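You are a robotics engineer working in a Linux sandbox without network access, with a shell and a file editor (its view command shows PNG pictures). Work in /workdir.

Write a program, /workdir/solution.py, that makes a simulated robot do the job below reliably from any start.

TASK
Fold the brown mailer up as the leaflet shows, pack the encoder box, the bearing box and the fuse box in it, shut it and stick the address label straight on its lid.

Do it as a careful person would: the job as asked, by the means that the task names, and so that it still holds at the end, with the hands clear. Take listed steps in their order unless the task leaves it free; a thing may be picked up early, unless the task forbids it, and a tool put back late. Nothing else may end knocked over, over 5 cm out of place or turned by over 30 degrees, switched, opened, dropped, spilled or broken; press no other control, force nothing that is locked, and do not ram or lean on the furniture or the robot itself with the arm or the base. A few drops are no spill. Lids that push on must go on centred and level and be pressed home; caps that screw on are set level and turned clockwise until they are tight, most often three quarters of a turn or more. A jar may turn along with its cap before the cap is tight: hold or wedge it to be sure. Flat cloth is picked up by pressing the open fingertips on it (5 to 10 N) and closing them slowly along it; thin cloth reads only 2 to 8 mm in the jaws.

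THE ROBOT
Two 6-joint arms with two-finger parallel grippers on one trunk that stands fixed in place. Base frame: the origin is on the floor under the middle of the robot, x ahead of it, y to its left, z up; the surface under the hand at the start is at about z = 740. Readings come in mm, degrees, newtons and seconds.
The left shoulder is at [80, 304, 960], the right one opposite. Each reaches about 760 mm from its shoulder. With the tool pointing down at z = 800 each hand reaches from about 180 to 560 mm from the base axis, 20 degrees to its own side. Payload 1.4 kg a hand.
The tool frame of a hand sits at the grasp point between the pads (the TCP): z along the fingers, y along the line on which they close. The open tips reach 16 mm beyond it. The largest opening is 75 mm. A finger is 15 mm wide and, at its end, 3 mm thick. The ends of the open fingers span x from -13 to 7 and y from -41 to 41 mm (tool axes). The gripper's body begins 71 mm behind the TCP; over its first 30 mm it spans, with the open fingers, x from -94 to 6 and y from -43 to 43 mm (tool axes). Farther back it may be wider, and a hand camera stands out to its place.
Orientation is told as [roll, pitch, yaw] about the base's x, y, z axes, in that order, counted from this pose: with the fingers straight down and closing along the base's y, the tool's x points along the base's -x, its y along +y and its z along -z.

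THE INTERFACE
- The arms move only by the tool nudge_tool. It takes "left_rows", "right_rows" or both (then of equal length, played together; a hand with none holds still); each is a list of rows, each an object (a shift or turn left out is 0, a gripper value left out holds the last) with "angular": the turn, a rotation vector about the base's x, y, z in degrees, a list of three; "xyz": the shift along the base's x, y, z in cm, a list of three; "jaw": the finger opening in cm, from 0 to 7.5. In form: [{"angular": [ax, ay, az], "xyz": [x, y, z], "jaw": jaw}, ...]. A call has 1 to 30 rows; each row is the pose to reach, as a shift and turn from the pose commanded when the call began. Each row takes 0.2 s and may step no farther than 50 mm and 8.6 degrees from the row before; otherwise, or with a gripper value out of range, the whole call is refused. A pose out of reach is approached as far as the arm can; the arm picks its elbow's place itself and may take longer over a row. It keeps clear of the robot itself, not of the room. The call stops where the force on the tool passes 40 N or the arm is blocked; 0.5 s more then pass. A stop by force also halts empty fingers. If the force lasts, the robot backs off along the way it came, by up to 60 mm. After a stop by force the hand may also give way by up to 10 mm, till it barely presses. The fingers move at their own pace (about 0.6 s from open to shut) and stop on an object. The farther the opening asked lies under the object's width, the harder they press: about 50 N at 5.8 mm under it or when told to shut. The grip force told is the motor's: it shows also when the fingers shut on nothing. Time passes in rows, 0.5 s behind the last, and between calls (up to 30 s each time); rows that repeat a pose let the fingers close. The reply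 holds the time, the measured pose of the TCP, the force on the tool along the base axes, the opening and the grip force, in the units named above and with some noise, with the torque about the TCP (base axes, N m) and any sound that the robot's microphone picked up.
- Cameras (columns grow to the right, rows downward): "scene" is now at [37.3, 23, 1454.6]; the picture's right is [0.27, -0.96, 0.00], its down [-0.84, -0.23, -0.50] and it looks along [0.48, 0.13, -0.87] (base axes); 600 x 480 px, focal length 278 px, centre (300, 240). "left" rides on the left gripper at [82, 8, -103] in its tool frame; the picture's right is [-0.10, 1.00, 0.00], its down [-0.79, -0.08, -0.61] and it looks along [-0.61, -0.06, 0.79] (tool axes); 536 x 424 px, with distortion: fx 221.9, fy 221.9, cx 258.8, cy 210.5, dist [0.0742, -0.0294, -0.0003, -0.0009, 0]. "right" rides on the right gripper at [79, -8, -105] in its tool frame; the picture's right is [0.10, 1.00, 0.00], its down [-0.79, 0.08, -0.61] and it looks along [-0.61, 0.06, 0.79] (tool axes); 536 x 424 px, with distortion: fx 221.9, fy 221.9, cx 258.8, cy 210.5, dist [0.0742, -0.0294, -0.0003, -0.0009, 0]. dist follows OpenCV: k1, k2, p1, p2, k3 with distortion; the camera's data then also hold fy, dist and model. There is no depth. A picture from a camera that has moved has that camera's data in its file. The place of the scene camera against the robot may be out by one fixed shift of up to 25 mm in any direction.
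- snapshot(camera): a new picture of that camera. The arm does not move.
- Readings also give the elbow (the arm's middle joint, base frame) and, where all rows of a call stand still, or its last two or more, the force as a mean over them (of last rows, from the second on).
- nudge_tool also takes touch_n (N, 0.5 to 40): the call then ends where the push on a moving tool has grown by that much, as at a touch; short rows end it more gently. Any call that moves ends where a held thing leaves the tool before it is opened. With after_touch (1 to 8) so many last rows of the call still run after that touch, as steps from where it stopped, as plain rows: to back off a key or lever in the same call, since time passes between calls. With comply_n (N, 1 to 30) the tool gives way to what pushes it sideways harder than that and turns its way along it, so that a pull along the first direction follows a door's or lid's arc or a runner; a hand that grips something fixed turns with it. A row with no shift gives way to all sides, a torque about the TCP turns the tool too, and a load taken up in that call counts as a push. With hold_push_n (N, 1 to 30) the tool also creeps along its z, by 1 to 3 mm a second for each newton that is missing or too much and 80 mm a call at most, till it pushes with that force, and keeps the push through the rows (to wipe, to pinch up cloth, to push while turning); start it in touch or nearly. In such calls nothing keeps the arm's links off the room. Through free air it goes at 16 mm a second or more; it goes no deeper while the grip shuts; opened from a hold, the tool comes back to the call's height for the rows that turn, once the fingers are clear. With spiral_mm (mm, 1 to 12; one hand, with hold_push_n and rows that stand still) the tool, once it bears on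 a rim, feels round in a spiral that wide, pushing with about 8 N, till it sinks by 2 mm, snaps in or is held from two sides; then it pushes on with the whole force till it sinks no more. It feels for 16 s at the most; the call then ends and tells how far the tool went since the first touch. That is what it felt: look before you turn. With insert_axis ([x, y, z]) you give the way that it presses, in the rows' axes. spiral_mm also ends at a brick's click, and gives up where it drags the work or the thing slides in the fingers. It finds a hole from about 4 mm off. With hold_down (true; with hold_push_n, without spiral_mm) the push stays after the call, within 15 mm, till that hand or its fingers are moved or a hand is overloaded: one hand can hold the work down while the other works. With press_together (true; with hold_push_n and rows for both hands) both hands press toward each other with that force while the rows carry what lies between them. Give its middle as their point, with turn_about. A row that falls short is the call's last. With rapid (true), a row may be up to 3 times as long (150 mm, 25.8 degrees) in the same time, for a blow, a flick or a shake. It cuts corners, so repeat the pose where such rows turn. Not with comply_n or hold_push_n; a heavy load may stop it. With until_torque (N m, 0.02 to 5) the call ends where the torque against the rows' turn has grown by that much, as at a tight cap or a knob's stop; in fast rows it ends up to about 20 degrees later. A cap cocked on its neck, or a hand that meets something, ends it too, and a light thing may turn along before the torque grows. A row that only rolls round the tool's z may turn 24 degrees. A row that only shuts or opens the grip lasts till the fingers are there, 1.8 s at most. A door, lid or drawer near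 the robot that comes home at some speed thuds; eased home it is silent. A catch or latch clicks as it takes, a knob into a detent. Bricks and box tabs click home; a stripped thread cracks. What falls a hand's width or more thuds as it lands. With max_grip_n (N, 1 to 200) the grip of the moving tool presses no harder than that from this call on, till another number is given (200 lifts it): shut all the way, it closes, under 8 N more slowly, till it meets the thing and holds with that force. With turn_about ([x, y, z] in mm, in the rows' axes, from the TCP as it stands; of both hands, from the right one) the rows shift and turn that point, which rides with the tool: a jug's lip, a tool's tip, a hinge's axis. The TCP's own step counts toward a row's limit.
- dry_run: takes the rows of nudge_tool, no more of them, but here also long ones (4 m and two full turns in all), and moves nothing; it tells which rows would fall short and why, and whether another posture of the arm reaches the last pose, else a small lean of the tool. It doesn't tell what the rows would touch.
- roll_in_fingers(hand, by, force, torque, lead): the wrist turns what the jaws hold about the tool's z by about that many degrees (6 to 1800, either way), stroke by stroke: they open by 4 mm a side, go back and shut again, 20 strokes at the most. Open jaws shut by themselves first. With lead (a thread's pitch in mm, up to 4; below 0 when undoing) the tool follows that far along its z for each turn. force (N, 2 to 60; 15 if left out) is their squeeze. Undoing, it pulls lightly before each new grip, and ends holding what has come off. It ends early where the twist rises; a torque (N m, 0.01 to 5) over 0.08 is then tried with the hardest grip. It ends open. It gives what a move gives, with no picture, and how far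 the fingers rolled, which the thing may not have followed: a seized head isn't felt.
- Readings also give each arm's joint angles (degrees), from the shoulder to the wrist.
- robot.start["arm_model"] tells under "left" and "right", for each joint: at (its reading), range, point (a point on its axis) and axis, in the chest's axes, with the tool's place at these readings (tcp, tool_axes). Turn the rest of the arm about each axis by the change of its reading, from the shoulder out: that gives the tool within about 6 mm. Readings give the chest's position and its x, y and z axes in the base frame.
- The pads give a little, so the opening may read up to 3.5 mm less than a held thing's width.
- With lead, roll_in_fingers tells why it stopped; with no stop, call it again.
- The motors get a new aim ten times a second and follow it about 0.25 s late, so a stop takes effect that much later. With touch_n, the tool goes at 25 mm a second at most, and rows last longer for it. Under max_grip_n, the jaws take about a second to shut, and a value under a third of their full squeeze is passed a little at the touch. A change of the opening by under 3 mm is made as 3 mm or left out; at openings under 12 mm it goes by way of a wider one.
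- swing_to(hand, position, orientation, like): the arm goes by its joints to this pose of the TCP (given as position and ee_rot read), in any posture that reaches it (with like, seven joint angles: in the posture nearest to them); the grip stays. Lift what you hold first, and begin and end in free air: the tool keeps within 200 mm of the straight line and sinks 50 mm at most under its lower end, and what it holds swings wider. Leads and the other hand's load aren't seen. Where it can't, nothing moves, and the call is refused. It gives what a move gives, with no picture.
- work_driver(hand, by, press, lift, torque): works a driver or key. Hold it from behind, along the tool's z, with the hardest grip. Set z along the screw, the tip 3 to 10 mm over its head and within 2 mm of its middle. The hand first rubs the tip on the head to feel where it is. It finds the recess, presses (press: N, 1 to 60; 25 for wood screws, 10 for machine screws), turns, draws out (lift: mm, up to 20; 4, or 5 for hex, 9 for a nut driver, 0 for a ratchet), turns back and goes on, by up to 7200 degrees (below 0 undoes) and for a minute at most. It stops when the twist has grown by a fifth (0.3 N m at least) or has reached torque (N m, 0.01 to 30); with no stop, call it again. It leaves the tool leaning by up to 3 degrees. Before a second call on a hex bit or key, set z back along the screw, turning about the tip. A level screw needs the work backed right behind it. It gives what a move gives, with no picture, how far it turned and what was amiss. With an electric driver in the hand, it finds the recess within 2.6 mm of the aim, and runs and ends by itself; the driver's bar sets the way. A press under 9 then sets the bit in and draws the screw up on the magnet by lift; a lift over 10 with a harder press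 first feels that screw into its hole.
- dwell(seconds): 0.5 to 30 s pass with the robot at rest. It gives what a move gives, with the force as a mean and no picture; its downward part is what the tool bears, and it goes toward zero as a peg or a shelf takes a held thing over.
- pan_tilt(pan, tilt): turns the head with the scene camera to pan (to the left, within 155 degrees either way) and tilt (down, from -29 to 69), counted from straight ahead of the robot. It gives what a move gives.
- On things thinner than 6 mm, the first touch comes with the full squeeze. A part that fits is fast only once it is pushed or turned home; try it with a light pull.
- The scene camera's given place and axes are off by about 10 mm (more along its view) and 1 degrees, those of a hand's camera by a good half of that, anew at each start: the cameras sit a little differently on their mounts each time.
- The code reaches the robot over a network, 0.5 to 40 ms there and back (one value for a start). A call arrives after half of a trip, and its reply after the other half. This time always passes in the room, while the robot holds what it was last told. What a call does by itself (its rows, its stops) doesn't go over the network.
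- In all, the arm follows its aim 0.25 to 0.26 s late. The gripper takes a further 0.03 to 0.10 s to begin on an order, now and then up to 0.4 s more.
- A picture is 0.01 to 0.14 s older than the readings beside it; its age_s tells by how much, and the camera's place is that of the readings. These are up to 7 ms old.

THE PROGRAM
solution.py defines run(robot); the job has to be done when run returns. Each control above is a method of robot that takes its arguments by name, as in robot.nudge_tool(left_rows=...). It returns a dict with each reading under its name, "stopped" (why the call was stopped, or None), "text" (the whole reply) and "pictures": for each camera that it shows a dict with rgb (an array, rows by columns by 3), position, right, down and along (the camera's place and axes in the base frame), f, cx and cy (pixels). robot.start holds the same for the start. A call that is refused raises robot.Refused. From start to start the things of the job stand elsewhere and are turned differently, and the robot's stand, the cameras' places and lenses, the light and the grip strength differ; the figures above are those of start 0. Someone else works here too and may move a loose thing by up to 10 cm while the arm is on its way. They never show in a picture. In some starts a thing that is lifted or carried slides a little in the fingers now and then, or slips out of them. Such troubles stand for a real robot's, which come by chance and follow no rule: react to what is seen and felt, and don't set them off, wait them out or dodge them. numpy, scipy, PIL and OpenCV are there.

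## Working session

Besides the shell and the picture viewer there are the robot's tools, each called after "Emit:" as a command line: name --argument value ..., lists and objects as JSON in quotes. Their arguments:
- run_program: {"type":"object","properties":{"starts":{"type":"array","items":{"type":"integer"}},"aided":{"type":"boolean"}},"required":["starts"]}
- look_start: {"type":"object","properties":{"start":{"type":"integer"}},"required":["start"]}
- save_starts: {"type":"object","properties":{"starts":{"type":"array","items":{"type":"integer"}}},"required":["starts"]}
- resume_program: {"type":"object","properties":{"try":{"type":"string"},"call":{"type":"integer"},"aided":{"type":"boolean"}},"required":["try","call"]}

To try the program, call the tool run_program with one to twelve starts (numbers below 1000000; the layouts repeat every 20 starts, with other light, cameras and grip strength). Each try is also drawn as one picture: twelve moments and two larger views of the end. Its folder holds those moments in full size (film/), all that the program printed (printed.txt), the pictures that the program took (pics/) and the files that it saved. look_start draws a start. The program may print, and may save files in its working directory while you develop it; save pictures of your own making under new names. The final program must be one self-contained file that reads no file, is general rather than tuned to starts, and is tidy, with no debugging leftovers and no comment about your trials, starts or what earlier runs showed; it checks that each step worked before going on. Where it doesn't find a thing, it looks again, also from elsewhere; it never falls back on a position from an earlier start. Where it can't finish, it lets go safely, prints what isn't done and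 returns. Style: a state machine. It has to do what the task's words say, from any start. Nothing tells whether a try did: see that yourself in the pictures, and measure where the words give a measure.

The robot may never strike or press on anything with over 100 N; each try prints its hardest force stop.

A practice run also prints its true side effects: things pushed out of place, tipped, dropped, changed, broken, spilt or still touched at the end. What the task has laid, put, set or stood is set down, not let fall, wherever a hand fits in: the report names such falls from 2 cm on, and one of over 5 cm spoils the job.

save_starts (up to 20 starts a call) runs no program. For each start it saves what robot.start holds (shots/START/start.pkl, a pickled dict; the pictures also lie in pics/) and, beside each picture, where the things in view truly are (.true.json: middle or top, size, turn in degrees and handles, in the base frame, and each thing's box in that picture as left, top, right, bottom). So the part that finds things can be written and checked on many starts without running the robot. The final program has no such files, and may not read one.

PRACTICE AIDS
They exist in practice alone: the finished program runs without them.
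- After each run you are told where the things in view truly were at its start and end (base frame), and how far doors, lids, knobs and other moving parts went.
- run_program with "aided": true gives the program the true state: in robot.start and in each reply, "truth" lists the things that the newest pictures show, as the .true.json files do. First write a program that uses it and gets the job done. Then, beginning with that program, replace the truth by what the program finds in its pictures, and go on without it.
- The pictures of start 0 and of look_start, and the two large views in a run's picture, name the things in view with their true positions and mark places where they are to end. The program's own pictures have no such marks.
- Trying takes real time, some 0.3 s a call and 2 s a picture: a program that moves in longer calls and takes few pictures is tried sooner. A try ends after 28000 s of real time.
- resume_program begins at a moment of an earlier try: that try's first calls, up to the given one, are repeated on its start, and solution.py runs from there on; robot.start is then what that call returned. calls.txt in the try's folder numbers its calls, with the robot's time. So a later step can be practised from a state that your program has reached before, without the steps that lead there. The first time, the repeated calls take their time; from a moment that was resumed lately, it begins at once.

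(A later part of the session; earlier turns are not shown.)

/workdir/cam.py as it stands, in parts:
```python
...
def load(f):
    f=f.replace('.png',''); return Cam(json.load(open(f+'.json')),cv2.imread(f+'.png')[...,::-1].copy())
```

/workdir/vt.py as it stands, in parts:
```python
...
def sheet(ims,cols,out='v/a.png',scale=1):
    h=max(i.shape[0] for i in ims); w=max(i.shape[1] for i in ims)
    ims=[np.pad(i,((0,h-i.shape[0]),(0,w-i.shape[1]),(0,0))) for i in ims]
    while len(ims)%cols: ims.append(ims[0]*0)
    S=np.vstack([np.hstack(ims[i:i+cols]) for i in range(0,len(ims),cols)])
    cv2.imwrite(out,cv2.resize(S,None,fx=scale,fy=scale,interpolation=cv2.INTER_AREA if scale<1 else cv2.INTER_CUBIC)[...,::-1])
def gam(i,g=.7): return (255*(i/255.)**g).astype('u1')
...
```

```bash
cd /workdir && cat src/b_motion.py src/c_camera.py src/dev.py expbase.py
```

```text
# -------------------------------------------------------------------- motion

PLAY = np.array([0.47, 1.36, 1.1, 1.36, 1.13, 1.03])     # degrees by which friction holds each joint back
DROOP = np.array([0.0, 0.08, -0.35, 0.0, 0.0, 0.0])
STIFFNESS = np.array([80.0, 80, 80, 10, 10, 10])         # N m per radian
BACKLASH = np.array([0.27, 0.1, 0.08, 0.25, 0.27, 0.22])
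MID_POSTURE = np.array([35.0, 60, 55, 50, 90, 0])
ROW_MM, ROW_DEG, MAX_ROWS = 48.0, 8.3, 30


def joint_error(q, terms):
    """Each joint's error as a constant and a slope over its travel."""
    return terms[:6] + terms[6:] * (q - MID_POSTURE) / 60


class Step:
    """One row of a hand's path: true pose, opening (mm) and the force (N) to press with."""

    def __init__(self, pose, jaw=None, push=None):
        self.pose, self.jaw, self.push = pose, jaw, push


class Arm:
    def __init__(self, side, reading):
        self.side = side
        self.link = Linkage(side)
        self.offset = np.zeros(12)
        self.mount = None
        self.read(reading)
        self.command = self.link.forward(self.q)
        self.lead = np.zeros(6)
        self.goal = self.pose
        self.jaw = self.width

    def read(self, reading):
        get = lambda name: reading[f"{self.side}_{name}"]
        self.q = self.link.inverse(Pose(get("position"), from_rpy(get("ee_rot"))))
        self.force = np.array(get("ft_force"))
        self.width = get("grip_width")
        self.squeeze = get("gripper_force")

    def error(self, q):
        """True joint angles less the ones read."""
        return joint_error(q, self.offset)

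    @property
    def pose(self):
        return self.link.forward(self.q_link + self.error(self.q))

    @property
    def q_link(self):
        """The joint readings less the gears' backlash on the side to which each motor pushes."""
        return self.q - BACKLASH * np.clip((self.link.inverse(self.command) - self.q) / PLAY, -1, 1)

    def joints_for(self, pose):
        q = self.link.inverse(pose)
        return q - self.error(q - self.error(q))

    def commands(self, steps):
        """Poses to command so that the joints, held back by friction, follow the steps."""
        q, poses = self.q.copy(), []
        for step in steps:
            wanted = self.joints_for(step.pose)
            moving = np.abs(wanted - q) > 0.2
            self.lead = np.where(moving, np.sign(wanted - q) * PLAY, 0.7 * self.lead)
            q = np.where(moving, wanted, q)
            aim = wanted + self.lead * (1 + BACKLASH / PLAY) + DROOP
            if step.push is not None:
                aim = aim + np.degrees(self.link.jacobian(wanted).T @ step.push / STIFFNESS)
            poses.append(self.link.forward(np.clip(aim, JOINT_MIN + 0.5, JOINT_MAX - 0.5)))
        return poses


def line(start, end, mm=40.0, deg=7.0, jaw=None, push=None):
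    """Steps along a straight line."""
    d = end.minus(start)
    n = int(max(1, np.ceil(np.linalg.norm(d[:3]) / mm), np.ceil(np.linalg.norm(d[3:]) / deg)))
    return [Step(start.nudged(d * (i + 1) / n), jaw, push) for i in range(n)]


class Rig:
    """Both arms, moved by true poses."""

    def __init__(self, robot):
        self.robot = robot
        self.arms = {side: Arm(side, robot.start) for side in SIDES}
        self.left, self.right = self.arms["left"], self.arms["right"]
        self.reply = robot.start

    def take(self, reply):
        self.reply = reply
        for arm in self.arms.values():
            arm.read(reply)

    def play(self, paths, settle=0, **options):
        """Runs {arm: steps} together, the shorter path waiting at its end, then rests for some rows."""
        count = max(len(steps) for steps in paths.values()) + settle
        tracks = {}
        for arm, steps in paths.items():
            aims = list(zip(arm.commands(steps), (step.jaw for step in steps)))
            tracks[arm] = [(arm.command, None)] + aims + aims[-1:] * (count - len(steps))
            arm.goal = steps[-1].pose
        rows = []
        for i in range(count):
            gaps = [track[i + 1][0].minus(track[i][0]) for track in tracks.values()]
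            parts = int(max(max(np.linalg.norm(g[:3]) / ROW_MM, np.linalg.norm(g[3:]) / ROW_DEG) for g in gaps)) + 1
            for k in range(1, parts + 1):
                rows.append({arm: (track[i][0].toward(track[i + 1][0], k / parts), track[i + 1][1])
                             for arm, track in tracks.items()})
        for first in range(0, len(rows), MAX_ROWS):
            if not self.send(rows[first:first + MAX_ROWS], options):
                return False
        return True

    def send(self, rows, options):
        arguments = dict(options)
        for arm in rows[0]:
            sent = arguments[f"{arm.side}_rows"] = []
            for row in rows:
                pose, jaw = row[arm]
                d = pose.minus(arm.command)
                sent.append({"xyz": (d[:3] / 10).tolist(), "angular": d[3:].tolist()})
                if jaw is not None:
                    sent[-1]["jaw"] = jaw / 10
                    arm.jaw = jaw
        self.take(self.robot.nudge_tool(**arguments))
        whole = not self.reply["stopped"] and "short" not in self.reply["text"]
        for arm in rows[0]:
            arm.command = rows[-1][arm][0] if whole else arm.link.forward(arm.q)
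            if not whole:
                arm.goal = arm.pose
        if not whole:
            print("call cut short:", self.reply["stopped"], [t for t in self.reply["text"].split("\n") if "short" in t])
        return whole

    def resync(self, arm):
        """After a stop the robot sets its own command: finds it again by rocking the joints in free air."""
        middle, misses = arm.link.inverse(arm.command), []
        for sway in (-2.5, 2.5):
            aim = middle + sway * np.array([0.5, -0.8, 1, -1, 1, 1])
            halfway = arm.command.toward(arm.link.forward(aim), 0.5)
            self.send([{arm: (pose, None)} for pose in [halfway] + [arm.link.forward(aim)] * 3], {})
            misses.append(arm.q + DROOP - aim)
        arm.command = arm.link.forward(aim + np.mean(misses, 0))
        arm.goal = arm.pose

    def go(self, arm, pose, settle=0, **how):
        return self.play({arm: line(arm.goal, pose, **how)}, settle)

    def look(self, arm):
        """A picture from a hand's camera, placed by the calibration."""
        view = View(self.robot.snapshot(camera=arm.side)["pictures"][arm.side])
        if arm.mount is None:
            arm.mount = arm.link.forward(arm.q).inv() * view.pose
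        view.arm, view.q = arm, arm.q_link
        return view.at(arm.pose * arm.mount)


# ------------------------------------------------------------------- cameras

class View:
    """A picture with its lens and the pose of its camera."""

    def __init__(self, picture):
        self.rgb = np.asarray(picture["rgb"])
        u, _, v = np.linalg.svd(np.column_stack([picture["right"], picture["down"], picture["along"]]))
        self.pose = Pose(picture["position"], u @ v)
        self.f = np.array([picture["f"], picture.get("fy", picture["f"])], float)
        self.c = np.array([picture["cx"], picture["cy"]], float)
        self.dist = np.array(picture.get("dist", np.zeros(5)), float)
        soft = cv2.GaussianBlur(self.rgb.astype(np.float32), (0, 0), 0.7) + 4
        self.light = soft.mean(-1)
        self.warmth = np.log(soft[..., 0] / soft[..., 2])

    def at(self, pose):
        other = copy.copy(self)
        other.pose = pose
        return other

    def project(self, points):
        local = (np.asarray(points, float) - self.pose.p) @ self.pose.R
        depth = np.maximum(local[..., 2], 1.0)
        x, y = local[..., 0] / depth, local[..., 1] / depth
        r2 = np.minimum(x * x + y * y, 2.6)
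        k1, k2, p1, p2, k3 = self.dist
        gain = 1 + r2 * (k1 + r2 * (k2 + r2 * k3))
        return np.stack([x * gain + 2 * p1 * x * y + p2 * (r2 + 2 * x * x),
                         y * gain + p1 * (r2 + 2 * y * y) + 2 * p2 * x * y], -1) * self.f + self.c

    def rays(self, pixels):
        pixels = np.asarray(pixels, float)
        lens = np.array([[self.f[0], 0, self.c[0]], [0, self.f[1], self.c[1]], [0, 0, 1]])
        flat = cv2.undistortPointsIter(pixels.reshape(-1, 1, 2), lens, self.dist, None, None, (3, 30, 1e-6))
        flat = flat.reshape(pixels.shape)
        return np.concatenate([flat, np.ones_like(flat[..., :1])], -1) @ self.pose.R.T

    def on_level(self, pixels, z):
        rays = self.rays(pixels)
        return self.pose.p + rays * (z - self.pose.p[2]) / rays[..., 2:]

    def inside(self, pixels, border=3):
        height, width = self.light.shape
        return ((pixels >= border) & (pixels < [width - border, height - border])).all(-1)


def sample(image, pixels, outside=np.nan):
    pixels = np.asarray(pixels, np.float32)
    grid = pixels if pixels.ndim == 3 else pixels[None]
    values = cv2.remap(image, grid[..., 0], grid[..., 1], cv2.INTER_LINEAR, borderValue=(outside,) * 4)
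    return values if pixels.ndim == 3 else values[0]


import pickle, os, glob
np.set_printoptions(precision=1, suppress=True, linewidth=200)
def truth(o): return {t['name'].replace('brown mailer ',''):t for t in o.get('truth',[])}
def mailer_truth(o):
    t=truth(o)['brown mailer']; return flat_pose(t['centre'][0],t['centre'][1],743,t['yaw'])
def strip(o): return {k:v for k,v in o.items() if k not in('pictures',)}
SHORT={'front wall':'F','back wall':'B','lid':'Lid','tuck flap':'T'}
for s_ in SIDES:
    for a_,b_ in (('outer wall','o'),('wall top','t'),('inner wall','i'),('front ear','fe'),('back ear','be'),('lid wing','w')): SHORT[f'{s_} {a_}']=s_[0].upper()+b_
def angles(o):
    t=truth(o); m=t.get('brown mailer')
    return (f"M{[round(x) for x in m['centre']]} {m['yaw']:.0f} t{m['tilt']:.0f} " if m else '')+' '.join(f"{v}={t[k]['now']:.0f}" for k,v in SHORT.items() if k in t and abs(t[k]['now'])>0.6)
class Counting:
    def __init__(s,robot,n=0): s._r=robot; s.n=n; s.start=robot.start; s.Refused=robot.Refused; s.last=robot.start
    def __getattr__(s,name):
        f=getattr(s._r,name)
        def call(**k):
            s.n+=1; o=f(**k); s.last=o
            for ln in o['text'].split('\n'):
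                if any(w in ln.lower() for w in('sound','click','thud','heard')): print('   SOUND',s.n,ln[:150])
            return o
        return call
def save(obj,rig,name):
    r=rig.robot; rig.robot=None; rep=rig.reply; rig.reply=strip(rep)
    dump((r.n,r.last['clock'] if 'clock' in r.last else rep['clock'],rep['left_position'],rep['right_position'],obj),f'ck_{r.n}_{name}.pkl'); rig.robot=r; rig.reply=rep; print(f'== checkpoint {name}: call {r.n} t={rep["clock"]}')
class Pk(pickle.Pickler):
    def persistent_id(s,o): return o.__name__ if isinstance(o,type) and globals().get(o.__name__) is o and o.__module__==Pose.__module__ else None
class Unp(pickle.Unpickler):
    def persistent_load(s,n): return globals()[n]
def dump(o,f):
    with open(f,'wb') as h: Pk(h).dump(o)
def undump(f): return Unp(open(f,'rb')).load()
def restore(robot):
    """the newest checkpoint whose clock and hands match robot.start"""
    st=robot.start
    if st.get('clock',1)==0: return None
    best=None
    for f in sorted(glob.glob('/workdir/runs/*/ck_*.pkl'),key=os.path.getmtime,reverse=True)[:150]:
        try: n,t,l,r,obj=Unp(open(f,'rb')).load()
        except Exception: continue
        e=np.abs(np.r_[l,r]-np.r_[st['left_position'],st['right_position']]).max()+min(abs(st['clock']-t),5)
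        if best is None or e<best[0]-.3: best=e,f,n,obj
    print('restored',best[1],round(best[0],1)); return best[2:]
TIP=np.array([1.,0,16])
def hand(M,at,along,cam,ref=TIP):
    R=M.R@tool_axes(along,cam); return Pose(M(at)-R@ref,R)
def quick_cal(rig,M):
    park={a:Pose([330,-a.link.sign*330,930],from_rpy([0,-10,0])) for a in rig.arms.values()}
    rig.play({a:line(a.goal,park[a]) for a in park})
    for a in park:
        s=-a.link.sign; views=[]
        for yaw,tx,ty in ((0,0,0),(-45,0,-25),(-100,15,0),(-90,-30,-15),(-20,-30,0),(30,0,-15)):
            R=turn([tx*s,ty,0])@turn(Z*s*yaw)@FINGERS_DOWN
            cam=M([0,30,0])-R@unit([-.3,0,.95])*275; P=Pose(cam-R@[82,0,-103],R)
            while a.link.margin(P)<4: P=Pose(P.p+unit(a.link.root-P.p)*[3,3,0],turn(np.cross(P.R[:,2],unit((P.p-a.link.root)*[1,1,0])))@P.R)
            rig.go(a,P,settle=3); views.append(rig.look(a))
        v=views[0].at(a.mount); g=v.project(finger_corners(75))
        T=np.array([[t if t is not None else [np.nan]*2 for t in (find_fingertip(w,p) for p in g)] for w in views])
        calibrate(a,views,M,np.nanmedian(T,0))
        rig.go(a,park[a],settle=0)
def show(rig,tag,M=None,cam=None):
    o=rig.robot.snapshot(camera=cam) if cam else rig.robot.last
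    s=f'[{rig.robot.n}] {tag}: '
    for a in rig.arms.values():
        if a.pose.p[2]<900:
            P=a.pose; e=P.minus(a.goal); s+=f'{a.side[0]} tip{M.inv()(P(getattr(a,"ref",TIP)))} e{e[:3]@M.R} F{a.force@M.R} w{a.width:.0f} | '
    print(s+angles(o))

def touch(rig,arm,P,depth=7):
    """P: pose at which the tip should just touch. returns height error"""
    rig.play({arm:line(arm.goal,P.shifted(Z*6))+line(P.shifted(Z*6),P.shifted(-Z*depth),mm=5)},settle=1)
    dz=arm.pose.p[2]-P.p[2]
    if dz<-depth+4: rig.go(arm,P.shifted(-Z*(depth+6)),mm=4,settle=1); dz=arm.pose.p[2]-P.p[2]
    return dz+.3

def resume(robot):
    n,obj=restore(robot); robot=Counting(robot,n); obj[0].robot=robot; obj[0].take(robot.start); return (robot,)+tuple(obj)

def fpose(M,at,out,tilt,cam,w,finger=1):
    """pose with the inner (finger=1) or outer (-1) pad's tip at `at`; tilt>0 leans the hand's top inward"""
    out=np.array(out,float); al=out*sind(tilt)-Z*cosd(tilt); y=tool_axes(al,cam)[:,1]
    inward=-out*cosd(tilt)-Z*sind(tilt)
    ref=TIP+Y*(w/2)*finger*np.sign(y@inward)
    return hand(M,at,al,cam,ref),ref
LOG=[]
_send=Rig.send
def _logged(self,rows,options):
    ok=_send(self,rows,options)
    if ok:
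        for a in rows[0]: LOG.append((a.side,a.link.inverse(a.command),a.q.copy(),a.force.copy(),np.array(self.reply[a.side+'_ft_torque'])))
        pickle.dump(LOG,open('log.pkl','wb'))
    return ok
Rig.send=_logged
def straddle(rig,arm,M,at,out,cam,T,w0=75,W=20,G=9):
    W=-Z*W; at=np.array(at,float)
    def P(at,t,w):
        p,arm.ref=fpose(M,at,out,t,cam,w); return p
    def tip():
        P(at,0,arm.width); return M.inv()(arm.pose(arm.ref))
    rig.play({arm:line(arm.goal,P(at+Z*30,0,w0),jaw=w0)},settle=2)
    rig.go(arm,P(at-Z*6,0,w0),mm=5,settle=1); at=tip(); rig.play({arm:[Step(P(at,0,w0),push=W*k) for k in (.4,.7,.7)]})
    rig.play({arm:[Step(arm.goal,jaw=0,push=W*.7)]*3},settle=4,max_grip_n=G)
    w=arm.width; p=tip(); show(rig,'squeezed',M)
    rig.play({arm:[Step(P(p,t,w),push=W) for t in np.linspace(3,T,int(T/3.3))]},settle=1); show(rig,'tilt',M)
    rig.play({arm:[Step(P(p,T,w),jaw=min(75,w+10),push=W*.3)]*2+line(P(p,T,w),P(p+Z*45,T*.7,w),mm=15)},max_grip_n=200)
    arm.ref=TIP
```

```bash
cd /workdir && cat src/d_blank.py vt.py exp.py; ls runs; cat runs/020_start4/printed.txt | tail -40
```

```text
# ------------------------------------------------------------ the flat blank
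# The mailer's frame lies in the middle of its floor's upper face: x along its length, y toward the lid.

CARD = 3.0
HALF_OUTLINE = [(0, -109), (7, -112), (10, -119), (85, -119), (85, -116.5), (108, -116.5), (126.5, -103),
                (126.5, -49.5), (88, -49.5), (88, -46.5), (161, -46.5), (161, -44), (168, -43.7), (239.5, -41.5),
                (239.5, 41.5), (168, 43.7), (161, 44), (161, 46.5), (88, 46.5), (88, 49.5), (126.5, 49.5),
                (126.5, 103), (108, 116.5), (85, 116.5), (85, 119.4), (77, 122), (90, 124), (105, 130), (120, 140),
                (133, 153), (140, 163), (141, 175), (140, 184), (120, 193), (100, 200), (85, 202.5), (77, 202.5),
                (77, 209), (70, 209), (70, 262), (66, 271), (57, 275), (0, 275)]
OUTLINE = np.array(HALF_OUTLINE + [(-x, y) for x, y in HALF_OUTLINE[-2::-1]], float)


def edge_points(polygon, spacing=5.0, shortest=9.0):
    """Points along an anticlockwise polygon, with the direction of the edge at each."""
    points, directions = [], []
    for a, b in zip(polygon[:-1], polygon[1:]):
        length = np.linalg.norm(b - a)
        if length >= shortest:
            n = max(1, int(length / spacing))
            points += [a + (b - a) * (i + 0.5) / n for i in range(n)]
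            directions += [(b - a) / length] * n
    lift = lambda v: np.c_[v, np.zeros(len(v))]
    return lift(points), lift(directions)


def blank_edges():
    points, along = edge_points(OUTLINE)
    open_side = (np.abs(np.abs(points[:, 1]) - 48) > 3) | (np.abs(points[:, 0]) > 128)
    return points[open_side], along[open_side]


BLANK_POINTS, BLANK_ALONG = blank_edges()


class EdgeMatch:
    """Where a picture shows the border between card and table near the expected outline."""

    def __init__(self, view, mailer, reach):
        points, along = mailer(BLANK_POINTS), BLANK_ALONG @ mailer.R.T
        pixels = view.project(points)
        tangent = view.project(points + along) - pixels
        normal = unit(np.c_[-tangent[:, 1], tangent[:, 0]] + 1e-9)
        offsets = np.arange(-reach - 2, reach + 2.01, 0.5)
        strips = pixels[:, None] + normal[:, None] * offsets[:, None]
        warmth, light = sample(view.warmth, strips), sample(view.light, strips, 0)
        step = np.nan_to_num(warmth[:, :-8] - warmth[:, 8:])
        step[np.minimum(light[:, :-8], light[:, 8:]) < 0.55 * np.maximum(light[:, :-8], light[:, 8:]) + 5] = 0
        step[light[:, 4:-4] < 0.4 * np.percentile(light, 80)] = 0
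        good = (step.max(1) > 0.12) & view.inside(pixels)
        weight = np.maximum(step - 0.8 * step.max(1, keepdims=True), 0) + 1e-9
        weight[np.abs(np.arange(step.shape[1]) - step.argmax(1)[:, None]) > 4] = 0
        found = (weight * offsets[4:-4]).sum(1) / weight.sum(1)
        self.view = view
        self.points, self.normal = BLANK_POINTS[good], normal[good]
        self.pixels = (pixels + normal * found[:, None])[good]

    def misses(self, camera, mailer):
        return ((self.view.at(camera).project(mailer(self.points)) - self.pixels) * self.normal).sum(1)


def outline_contrast(view, mailer, gap=6.0):
    """How much warmer the picture is just inside the expected outline than just outside it."""
    inward = np.cross(Z, BLANK_ALONG) * gap
    inner, outer = (view.project(mailer(BLANK_POINTS + s * inward)) for s in (1, -1))
    step = np.nan_to_num(sample(view.warmth, inner) - sample(view.warmth, outer))
    light = sample(view.light, inner, 0), sample(view.light, outer, 0)
    return np.clip(step, -0.25, 0.25)[np.minimum(*light) > 0.55 * np.maximum(*light)].sum()


def place_camera(view, mailer, swing=10, reaches=(16, 12, 8, 5, 3)):
    """The camera's pose that lays the blank's outline onto the picture, and how many points agree."""
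    grid = np.arange(-swing, swing + 0.1, 1.25)
    six = max((np.r_[0, 0, 0, view.pose.R @ [a, b, 0]] for a in grid for b in grid),
              key=lambda x: outline_contrast(view.at(view.pose.nudged(x)), mailer))
    for reach in reaches:
        match = EdgeMatch(view.at(view.pose.nudged(six)), mailer, reach)
        misses = lambda x: np.r_[match.misses(view.pose.nudged(x), mailer), x[:3] / 20, x[3:] / 10]
        six = least_squares(misses, six, loss="cauchy", f_scale=max(0.7, reach / 4), max_nfev=15).x
    return view.pose.nudged(six), int((np.abs(misses(six)[:-6]) < 1).sum())


# --------------------------------------------------------------- calibration

FINGER_CORNER = np.array([5.5, 1.5, 16.0])       # the corner of a shut finger that its camera sees outermost


def finger_corners(width):
    return np.array([FINGER_CORNER * [1, s, 1] + Y * s * width / 2 for s in (-1, 1)])


def find_fingertip(view, near):
    """The pixel of the dark finger's point near an expected pixel, or None."""
    x0, y0 = np.round(near).astype(int) - [30, 35]
    patch = cv2.resize(view.light[y0:y0 + 75, x0:x0 + 60], None, fx=4, fy=4, interpolation=cv2.INTER_CUBIC)
    dark, bright = np.percentile(patch[-40:], 15), np.percentile(patch[:60], 50)
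    labels = cv2.connectedComponents((patch < (dark + bright) / 2).astype(np.uint8))[1]
    roots = labels[-1][labels[-1] > 0]
    if bright < 1.8 * dark or not len(roots):
        return None
    ys, xs = np.nonzero(labels == np.bincount(roots).argmax())
    top = ys.min()
    if top < 4 or np.ptp(xs[ys < top + 30]) > 70:
        return None
    return (np.array([xs[ys < top + 8].mean(), top - 0.5]) + 0.5) / 4 - 0.5 + [x0, y0]


def calibrate(arm, views, mailer, tips):
    """Fits an arm's joint errors and its camera's mount to pictures of the blank and of its fingertips."""
    mount = arm.mount
    spread = np.r_[[3.0] * 6, [0.5] * 6, [6.0] * 3, [0.6] * 3]

    def camera(x, view):
        return arm.link.forward(view.q + joint_error(view.q, x[:12])) * mount.nudged(x[12:])

    def misses(x):
        edges = [m.misses(camera(x, m.view), mailer) / 8 for m in matches]
        fingers = (views[0].at(mount.nudged(x[12:])).project(finger_corners(75.0)) - tips).ravel() * 2
        return np.concatenate(edges + [fingers, x / spread])

    x = np.zeros(18)
    placed = [place_camera(view, mailer) for view in views]
    for _ in range(2):
        enough = max(50, 0.5 * max(agree for _, agree in placed))
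        matches = [EdgeMatch(view.at(pose), mailer, 3) for view, (pose, agree) in zip(views, placed) if agree > enough]
        x = least_squares(misses, x, loss="soft_l1", f_scale=0.3).x
        placed = [place_camera(view.at(camera(x, view)), mailer, 0, (8, 5, 3)) for view in views]
    arm.offset, arm.mount = x[:12], mount.nudged(x[12:])
    print(arm.side, [a for _, a in placed], x, "median px", np.median(np.abs(misses(x)[:-22])) * 8)

from solution import *
import json,time,sys
def lv(f):
    f=f.replace('.png','').replace('.json',''); d=json.load(open(f+'.json')); d['rgb']=cv2.imread(f+'.png')[...,::-1].copy(); return View(d)
def last(k=-1): return sorted(glob.glob('/workdir/runs/*'))[k]
def sheet(ims,cols,out='v/a.png',scale=1):
    h=max(i.shape[0] for i in ims); w=max(i.shape[1] for i in ims)
    ims=[np.pad(i,((0,h-i.shape[0]),(0,w-i.shape[1]),(0,0))) for i in ims]
    while len(ims)%cols: ims.append(ims[0]*0)
    S=np.vstack([np.hstack(ims[i:i+cols]) for i in range(0,len(ims),cols)])
    cv2.imwrite(out,cv2.resize(S,None,fx=scale,fy=scale,interpolation=cv2.INTER_AREA if scale<1 else cv2.INTER_CUBIC)[...,::-1])
def gam(i,g=.7): return (255*(i/255.)**g).astype('u1')
def pic(f,crop=(130,90,470,360)):
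    im=gam(cv2.imread(f)[...,::-1])
    if 'scene' in f: im=cv2.resize(im[crop[1]:crop[3],crop[0]:crop[2]],(536,424),interpolation=cv2.INTER_CUBIC)
    else: im=im[::-1,::-1]
    im=np.ascontiguousarray(im); cv2.putText(im,os.path.basename(f)[:-4],(4,416),0,.55,(255,255,0),2); return im
if __name__=='__main__':
    # vt.py run from to [cols] [scale]
    a=sys.argv; d=last() if a[1]=='.' else glob.glob(f'/workdir/runs/{a[1]}*')[0]
    fs=[f for f in sorted(glob.glob(d+'/pics/*.png'),key=lambda f:int(os.path.basename(f).split('_')[0])) if int(a[2])<=int(os.path.basename(f).split('_')[0])<=int(a[3])]
    print(len(fs)); sheet([pic(f) for f in fs],int(a[4]) if len(a)>4 else 3,scale=float(a[5]) if len(a)>5 else .8)
def tru(s):
    o={}
    for c in('left','right','scene'):
        d=json.load(open(f'/workdir/shots/{s}/pics/000_{c}.true.json')); o.update({t['name']:t for t in d['things']})
    return o
def run(robot):
    robot,rig,M=resume(robot); L,R=rig.left,rig.right
    robot.snapshot(camera='scene')
    straddle(rig,L,M,[-170,-22,0],-X,-Y,48)
    M=mailer_truth(robot.last); show(rig,'lifted',M)
    H=hand(M,[55,0,0],[-.45,0,-1],X)
    def U(x,z,t,w=0):   # upper/inner fingertip at x inward of the outer hinge, z above it
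        p,L.ref=fpose(M,[-88.2+x,0,z-1.5],-X,-t,-Y,w); return p
    rig.play({R:line(R.goal,H.shifted(Z*30),jaw=70),L:line(L.goal,U(-175,60,30),jaw=0)+line(U(-175,60,30),U(-165,10,52))})
    rig.play({R:line(R.goal,H.shifted(-Z*8),mm=8)+[Step(H.shifted(-Z*5),push=-Z*22)]},settle=1); show(rig,'hold',M)
    rig.go(L,U(-128,8,52),mm=6,settle=1); show(rig,'under',M,'left')
    save((rig,M),rig,'under')
    def arc(a): 
        r=np.interp(a,[0,90],[128,115]); return U(-r*cosd(a),r*sind(a),np.interp(a,[0,40,90],[52,72,72]))
    for a0,a in ((5,45),(45,95)):
        rig.play({L:[Step(arc(b)) for b in np.arange(a0+5,a+1,5)]},settle=1); show(rig,f'arc{a}',M,'left')
    def roll(psi):
        r=42; x=3.5+r*sind(psi)-5*cosd(psi); z=73+r*cosd(psi)+5*sind(psi); t=np.interp(psi,[0,45,90,135,180],[72,52,30,15,0])
        w=min(60,(x+1.5)/cosd(t)) if psi>30 else psi/30*50
        return Step(U(x,z,t,w),jaw=w)
    for a0,a in ((20,60),(60,100),(100,140),(140,180)):
        rig.play({L:[roll(b) for b in np.arange(a0+5,a+1,5)]},settle=1,max_grip_n=25); show(rig,f'roll{a}',M,'left')
    rig.play({L:[Step(L.goal,jaw=4)]*3}); show(rig,'pinch',M); print(L.squeeze)
    save((rig,M),rig,'pinched')
    rig.play({L:[Step(L.goal,jaw=30)]*3},settle=2); show(rig,'open',M,'left')
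002_start4
003_start4
004_start4
004_start8
005_start19
005_start3
005_start4
006_start4
007_start4
008_start4
009_start4
010_start4
011_start4
012_start4
013_start4
014_start4
015_start4
016_start4
017_start4
018_start4
019_start4
020_start4
restored /workdir/runs/008_start4/ck_27_cal.pkl 0.1
[32] squeezed: l tip[-169.8  -20.9    3.2] e[ 2.4  0.1 -0.5] F[-0.6 -2.4 12.6] w68 | M[381, 40, 742] -94 t0 
[33] tilt: l tip[-160.9  -19.7   -6.2] e[ 8.   1.  -9.7] F[-2.2 -3.1 18. ] w40 | M[382, 41, 742] -94 t0 Lt=-2 Li=7
[34] lifted: l tip[-197.9  -21.2   67.1] e[-1.9  1.8  0.1] F[ 2.3  4.3 -1.2] w75 | M[382, 41, 742] -94 t0 Lt=-2 Li=7
[36] hold: l tip[-254.9    1.3    9.4] e[-1.7  1.3  0.9] F[ 4.4 -4.7  1.4] w0 | r tip[55.9 -8.9 -8.1] e[ 0.8 -8.5 -3.1] F[-5.5  3.1 14. ] w70 | M[381, 40, 742] -94 t0 Lt=-2 Li=7
[38] under: l tip[-220.3    0.6    3. ] e[-4.1  0.5 -3.4] F[-6.8  3.9 -0.5] w0 | r tip[56.9 -9.1 -8.6] e[ 1.8 -8.7 -3.5] F[-4.9  3.  15. ] w70 | M[381, 40, 741] -94 t0 Lt=2 Li=12
== checkpoint under: call 38 t=66.8
[40] arc45: l tip[-175.4   -1.7   76.5] e[-1.2 -1.6 -7.8] F[-4.7  3.9 -3.3] w0 | r tip[57.2 -9.1 -8.7] e[ 2.1 -8.7 -3.6] F[-5.4  3.3 15.2] w70 | M[381, 39, 741] -94 t0 Lo=30 Lt=8 Li=20
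[42] arc95: l tip[-78.1  -1.4 109.8] e[ 0.  -1.4 -3.3] F[-4.3  3.3 -1.9] w0 | r tip[57.3 -9.2 -8.7] e[ 2.2 -8.8 -3.6] F[-5.4  3.3 14.3] w70 | M[381, 39, 741] -94 t0 Lo=88 Lt=5 Li=16
[44] roll60: l tip[-49.6  -0.1  97. ] e[ 1.4 -0.2 -0.2] F[-0.9  2.  -1.8] w54 | r tip[57.4 -9.3 -8.6] e[ 2.3 -8.8 -3.6] F[-4.7  3.7 14.9] w70 | M[381, 39, 741] -94 t0 Lo=107 Lt=4 Li=14
[46] roll100: l tip[-39.9  -0.8  71.1] e[ 2.6 -0.9  1.6] F[-1.6 -4.7  0.8] w54 | r tip[57.6 -9.1 -8.7] e[ 2.6 -8.6 -3.7] F[-3.5  3.4 15.7] w70 | M[381, 39, 741] -94 t0 Lo=124 Lt=1 Li=8
[48] roll140: l tip[-53.9   0.8  47.3] e[-0.   0.8  4.7] F[-2.  -6.1  1.9] w36 | r tip[57.6 -9.2 -8.3] e[ 2.5 -8.8 -3.3] F[-4.3  2.9 14.4] w70 | M[381, 39, 741] -94 t0 Lo=128 Lt=-3 Li=5
[50] roll180: l tip[-81.4  -0.1  31.9] e[-1.6 -0.1  2.4] F[-3.5 -5.5  2. ] w10 | r tip[57.6 -9.2 -8.3] e[ 2.5 -8.8 -3.3] F[-4.3  2.8 15.7] w70 | M[381, 39, 741] -94 t0 Lo=106 Lt=-1 Li=8
[51] pinch: l tip[-79.9   1.3  30.9] e[-0.2  1.2  1.4] F[-0.3  0.1  1.4] w4 | r tip[57.7 -9.3 -8.3] e[ 2.6 -8.9 -3.3] F[-4.1  4.2 15.3] w70 | M[381, 39, 741] -94 t0 Lo=105 Lt=1 Li=10
0.1
== checkpoint pinched: call 51 t=83.3
[53] open: l tip[-81.    1.7  30.9] e[-1.2  1.7  1.5] F[0.7 2.5 1.7] w30 | r tip[57.9 -9.2 -8.3] e[ 2.8 -8.7 -3.3] F[-4.4  2.4 15.8] w70 | M[381, 39, 741] -94 t0 Lo=123 Lt=1 Li=10
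```

View /workdir/start0/pics/000_scene.png

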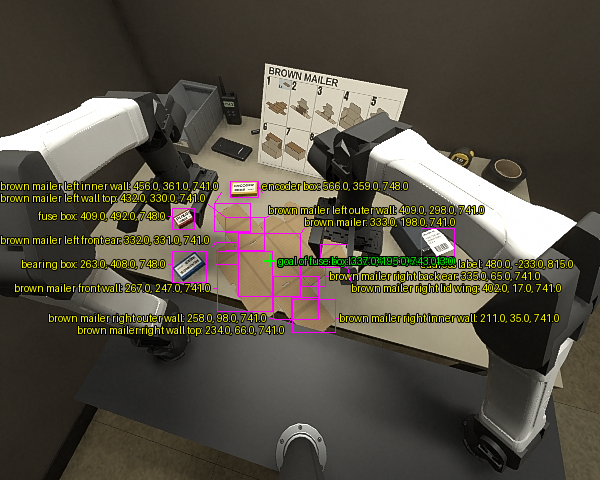

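```bash
cd /workdir && ls v pics | head -50; ls runs/002_start4/pics runs/003_start4/pics | head -60; python3 -c "
import json
d=json.load(open('shots/4/pics/000_scene.true.json'))
for t in d['things']: print(t)
"
```

```text
pics:

v:
a.png
b.png
mosaic.png
sc0.png
sc12.png
sc18.png
sc6.png
runs/002_start4/pics:
000_left.json
000_left.png
000_right.json
000_right.png
000_scene.json
000_scene.png
002_right.json
002_right.png
004_right.json
004_right.png
006_right.json
006_right.png
009_right.json
009_right.png
011_right.json
011_right.png
013_right.json
013_right.png
015_right.json
015_right.png
018_right.json
018_right.png
020_right.json
020_right.png
022_scene.json
022_scene.png

runs/003_start4/pics:
000_left.json
000_left.png
000_right.json
000_right.png
000_scene.json
000_scene.png
003_left.json
003_left.png
006_left.json
006_left.png
008_left.json
008_left.png
010_left.json
010_left.png
012_left.json
012_left.png
014_left.json
014_left.png
019_right.json
019_right.png
022_right.json
022_right.png
027_right.json
027_right.png
029_right.json
029_right.png
032_right.json
032_right.png
034_right.json
034_right.png
037_left.json
{'name': 'brown mailer', 'centre': [381.0, 39.0, 741.0], 'size': [176.0, 93.0, 3.0], 'yaw': -94.0, 'tilt': 0, 'foot_top_z': [740.0, 743.0], 'box': [250, 227, 320, 263]}
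{'name': 'encoder box', 'centre': [578.0, 373.0, 748.0], 'size': [85.0, 52.0, 16.0], 'yaw': 28.0, 'tilt': 0, 'foot_top_z': [740.0, 756.0], 'box': [157, 166, 185, 197]}
{'name': 'brown mailer inside', 'top': [385.0, 39.0, 743.0], 'size': [132.0, 66.0], 'yaw': -94.0}
{'name': 'bearing box', 'centre': [576.0, 457.0, 748.0], 'size': [75.0, 48.0, 16.0], 'yaw': 180.0, 'tilt': 0, 'foot_top_z': [740.0, 756.0], 'box': [129, 170, 154, 194]}
{'name': 'fuse box', 'centre': [517.0, 258.0, 748.0], 'size': [65.0, 42.0, 16.0], 'yaw': -120.0, 'tilt': 0, 'foot_top_z': [740.0, 756.0], 'box': [193, 188, 222, 211]}
{'name': 'address label', 'centre': [377.0, -287.0, 815.0], 'size': [55.0, 72.0, 0.0], 'yaw': -67.0, 'tilt': 0, 'foot_top_z': [815.0, 816.0], 'box': [403, 217, 439, 249]}
{'name': 'label feeder', 'centre': [420.0, -268.0, 777.0], 'size': [120.0, 118.0, 75.0], 'yaw': -67.0, 'tilt': 0, 'foot_top_z': [740.0, 815.0], 'box': [372, 192, 442, 254]}
{'name': 'brown mailer right inner wall', 'centre': [368.0, -165.0, 741.0], 'handles': [[367.0, -193.0, 741.0]], 'moves': 'turns', 'axis': [-1.0, 0.06, 0.0], 'pivot': [371.0, -129.0, 741.0], 'now': -0.0, 'shut_open': [90.0, 0.0], 'box': [350, 233, 379, 264]}
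{'name': 'brown mailer right wall top', 'centre': [371.0, -126.0, 741.0], 'moves': 'turns', 'axis': [-1.0, 0.06, 0.0], 'pivot': [371.0, -122.0, 741.0], 'now': -0.0, 'shut_open': [90.0, 0.0], 'box': [348, 233, 351, 264]}
{'name': 'brown mailer right outer wall', 'centre': [373.0, -86.0, 741.0], 'moves': 'turns', 'axis': [-1.0, 0.06, 0.0], 'pivot': [376.0, -49.0, 741.0], 'now': -0.0, 'shut_open': [90.0, 0.0], 'box': [319, 230, 349, 265]}
{'name': 'brown mailer right front ear', 'centre': [293.0, -61.0, 741.0], 'handles': [[296.0, -76.0, 741.0]], 'moves': 'turns', 'axis': [-1.0, 0.06, 0.0], 'pivot': [292.0, -41.0, 741.0], 'now': -0.0, 'shut_open': [90.0, 0.0], 'box': [317, 264, 335, 290]}
{'name': 'brown mailer right back ear', 'centre': [456.0, -71.0, 741.0], 'handles': [[451.0, -85.0, 741.0]], 'moves': 'turns', 'axis': [-1.0, 0.06, 0.0], 'pivot': [459.0, -51.0, 741.0], 'now': 0.0, 'shut_open': [90.0, 0.0], 'box': [319, 208, 335, 230]}
{'name': 'brown mailer left inner wall', 'centre': [394.0, 242.0, 741.0], 'handles': [[395.0, 271.0, 741.0]], 'moves': 'turns', 'axis': [1.0, -0.06, 0.0], 'pivot': [391.0, 207.0, 741.0], 'now': -0.0, 'shut_open': [90.0, 0.0], 'box': [192, 226, 225, 256]}
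{'name': 'brown mailer right lid wing', 'centre': [537.0, -74.0, 741.0], 'handles': [[542.0, -104.0, 741.0]], 'moves': 'turns', 'axis': [-1.0, 0.06, 0.0], 'pivot': [539.0, -48.0, 741.0], 'now': 0.0, 'shut_open': [90.0, 0.0], 'box': [317, 182, 340, 206]}
```

```bash
cd /workdir && python3 -c "
from vt import *
ims=[cv2.imread(f'runs/002_start4/pics/{n}_right.png')[...,::-1] for n in ('018','020')]
sheet([gam(i) for i in ims],2,scale=1.5)
"
```

```text
(no output)
```

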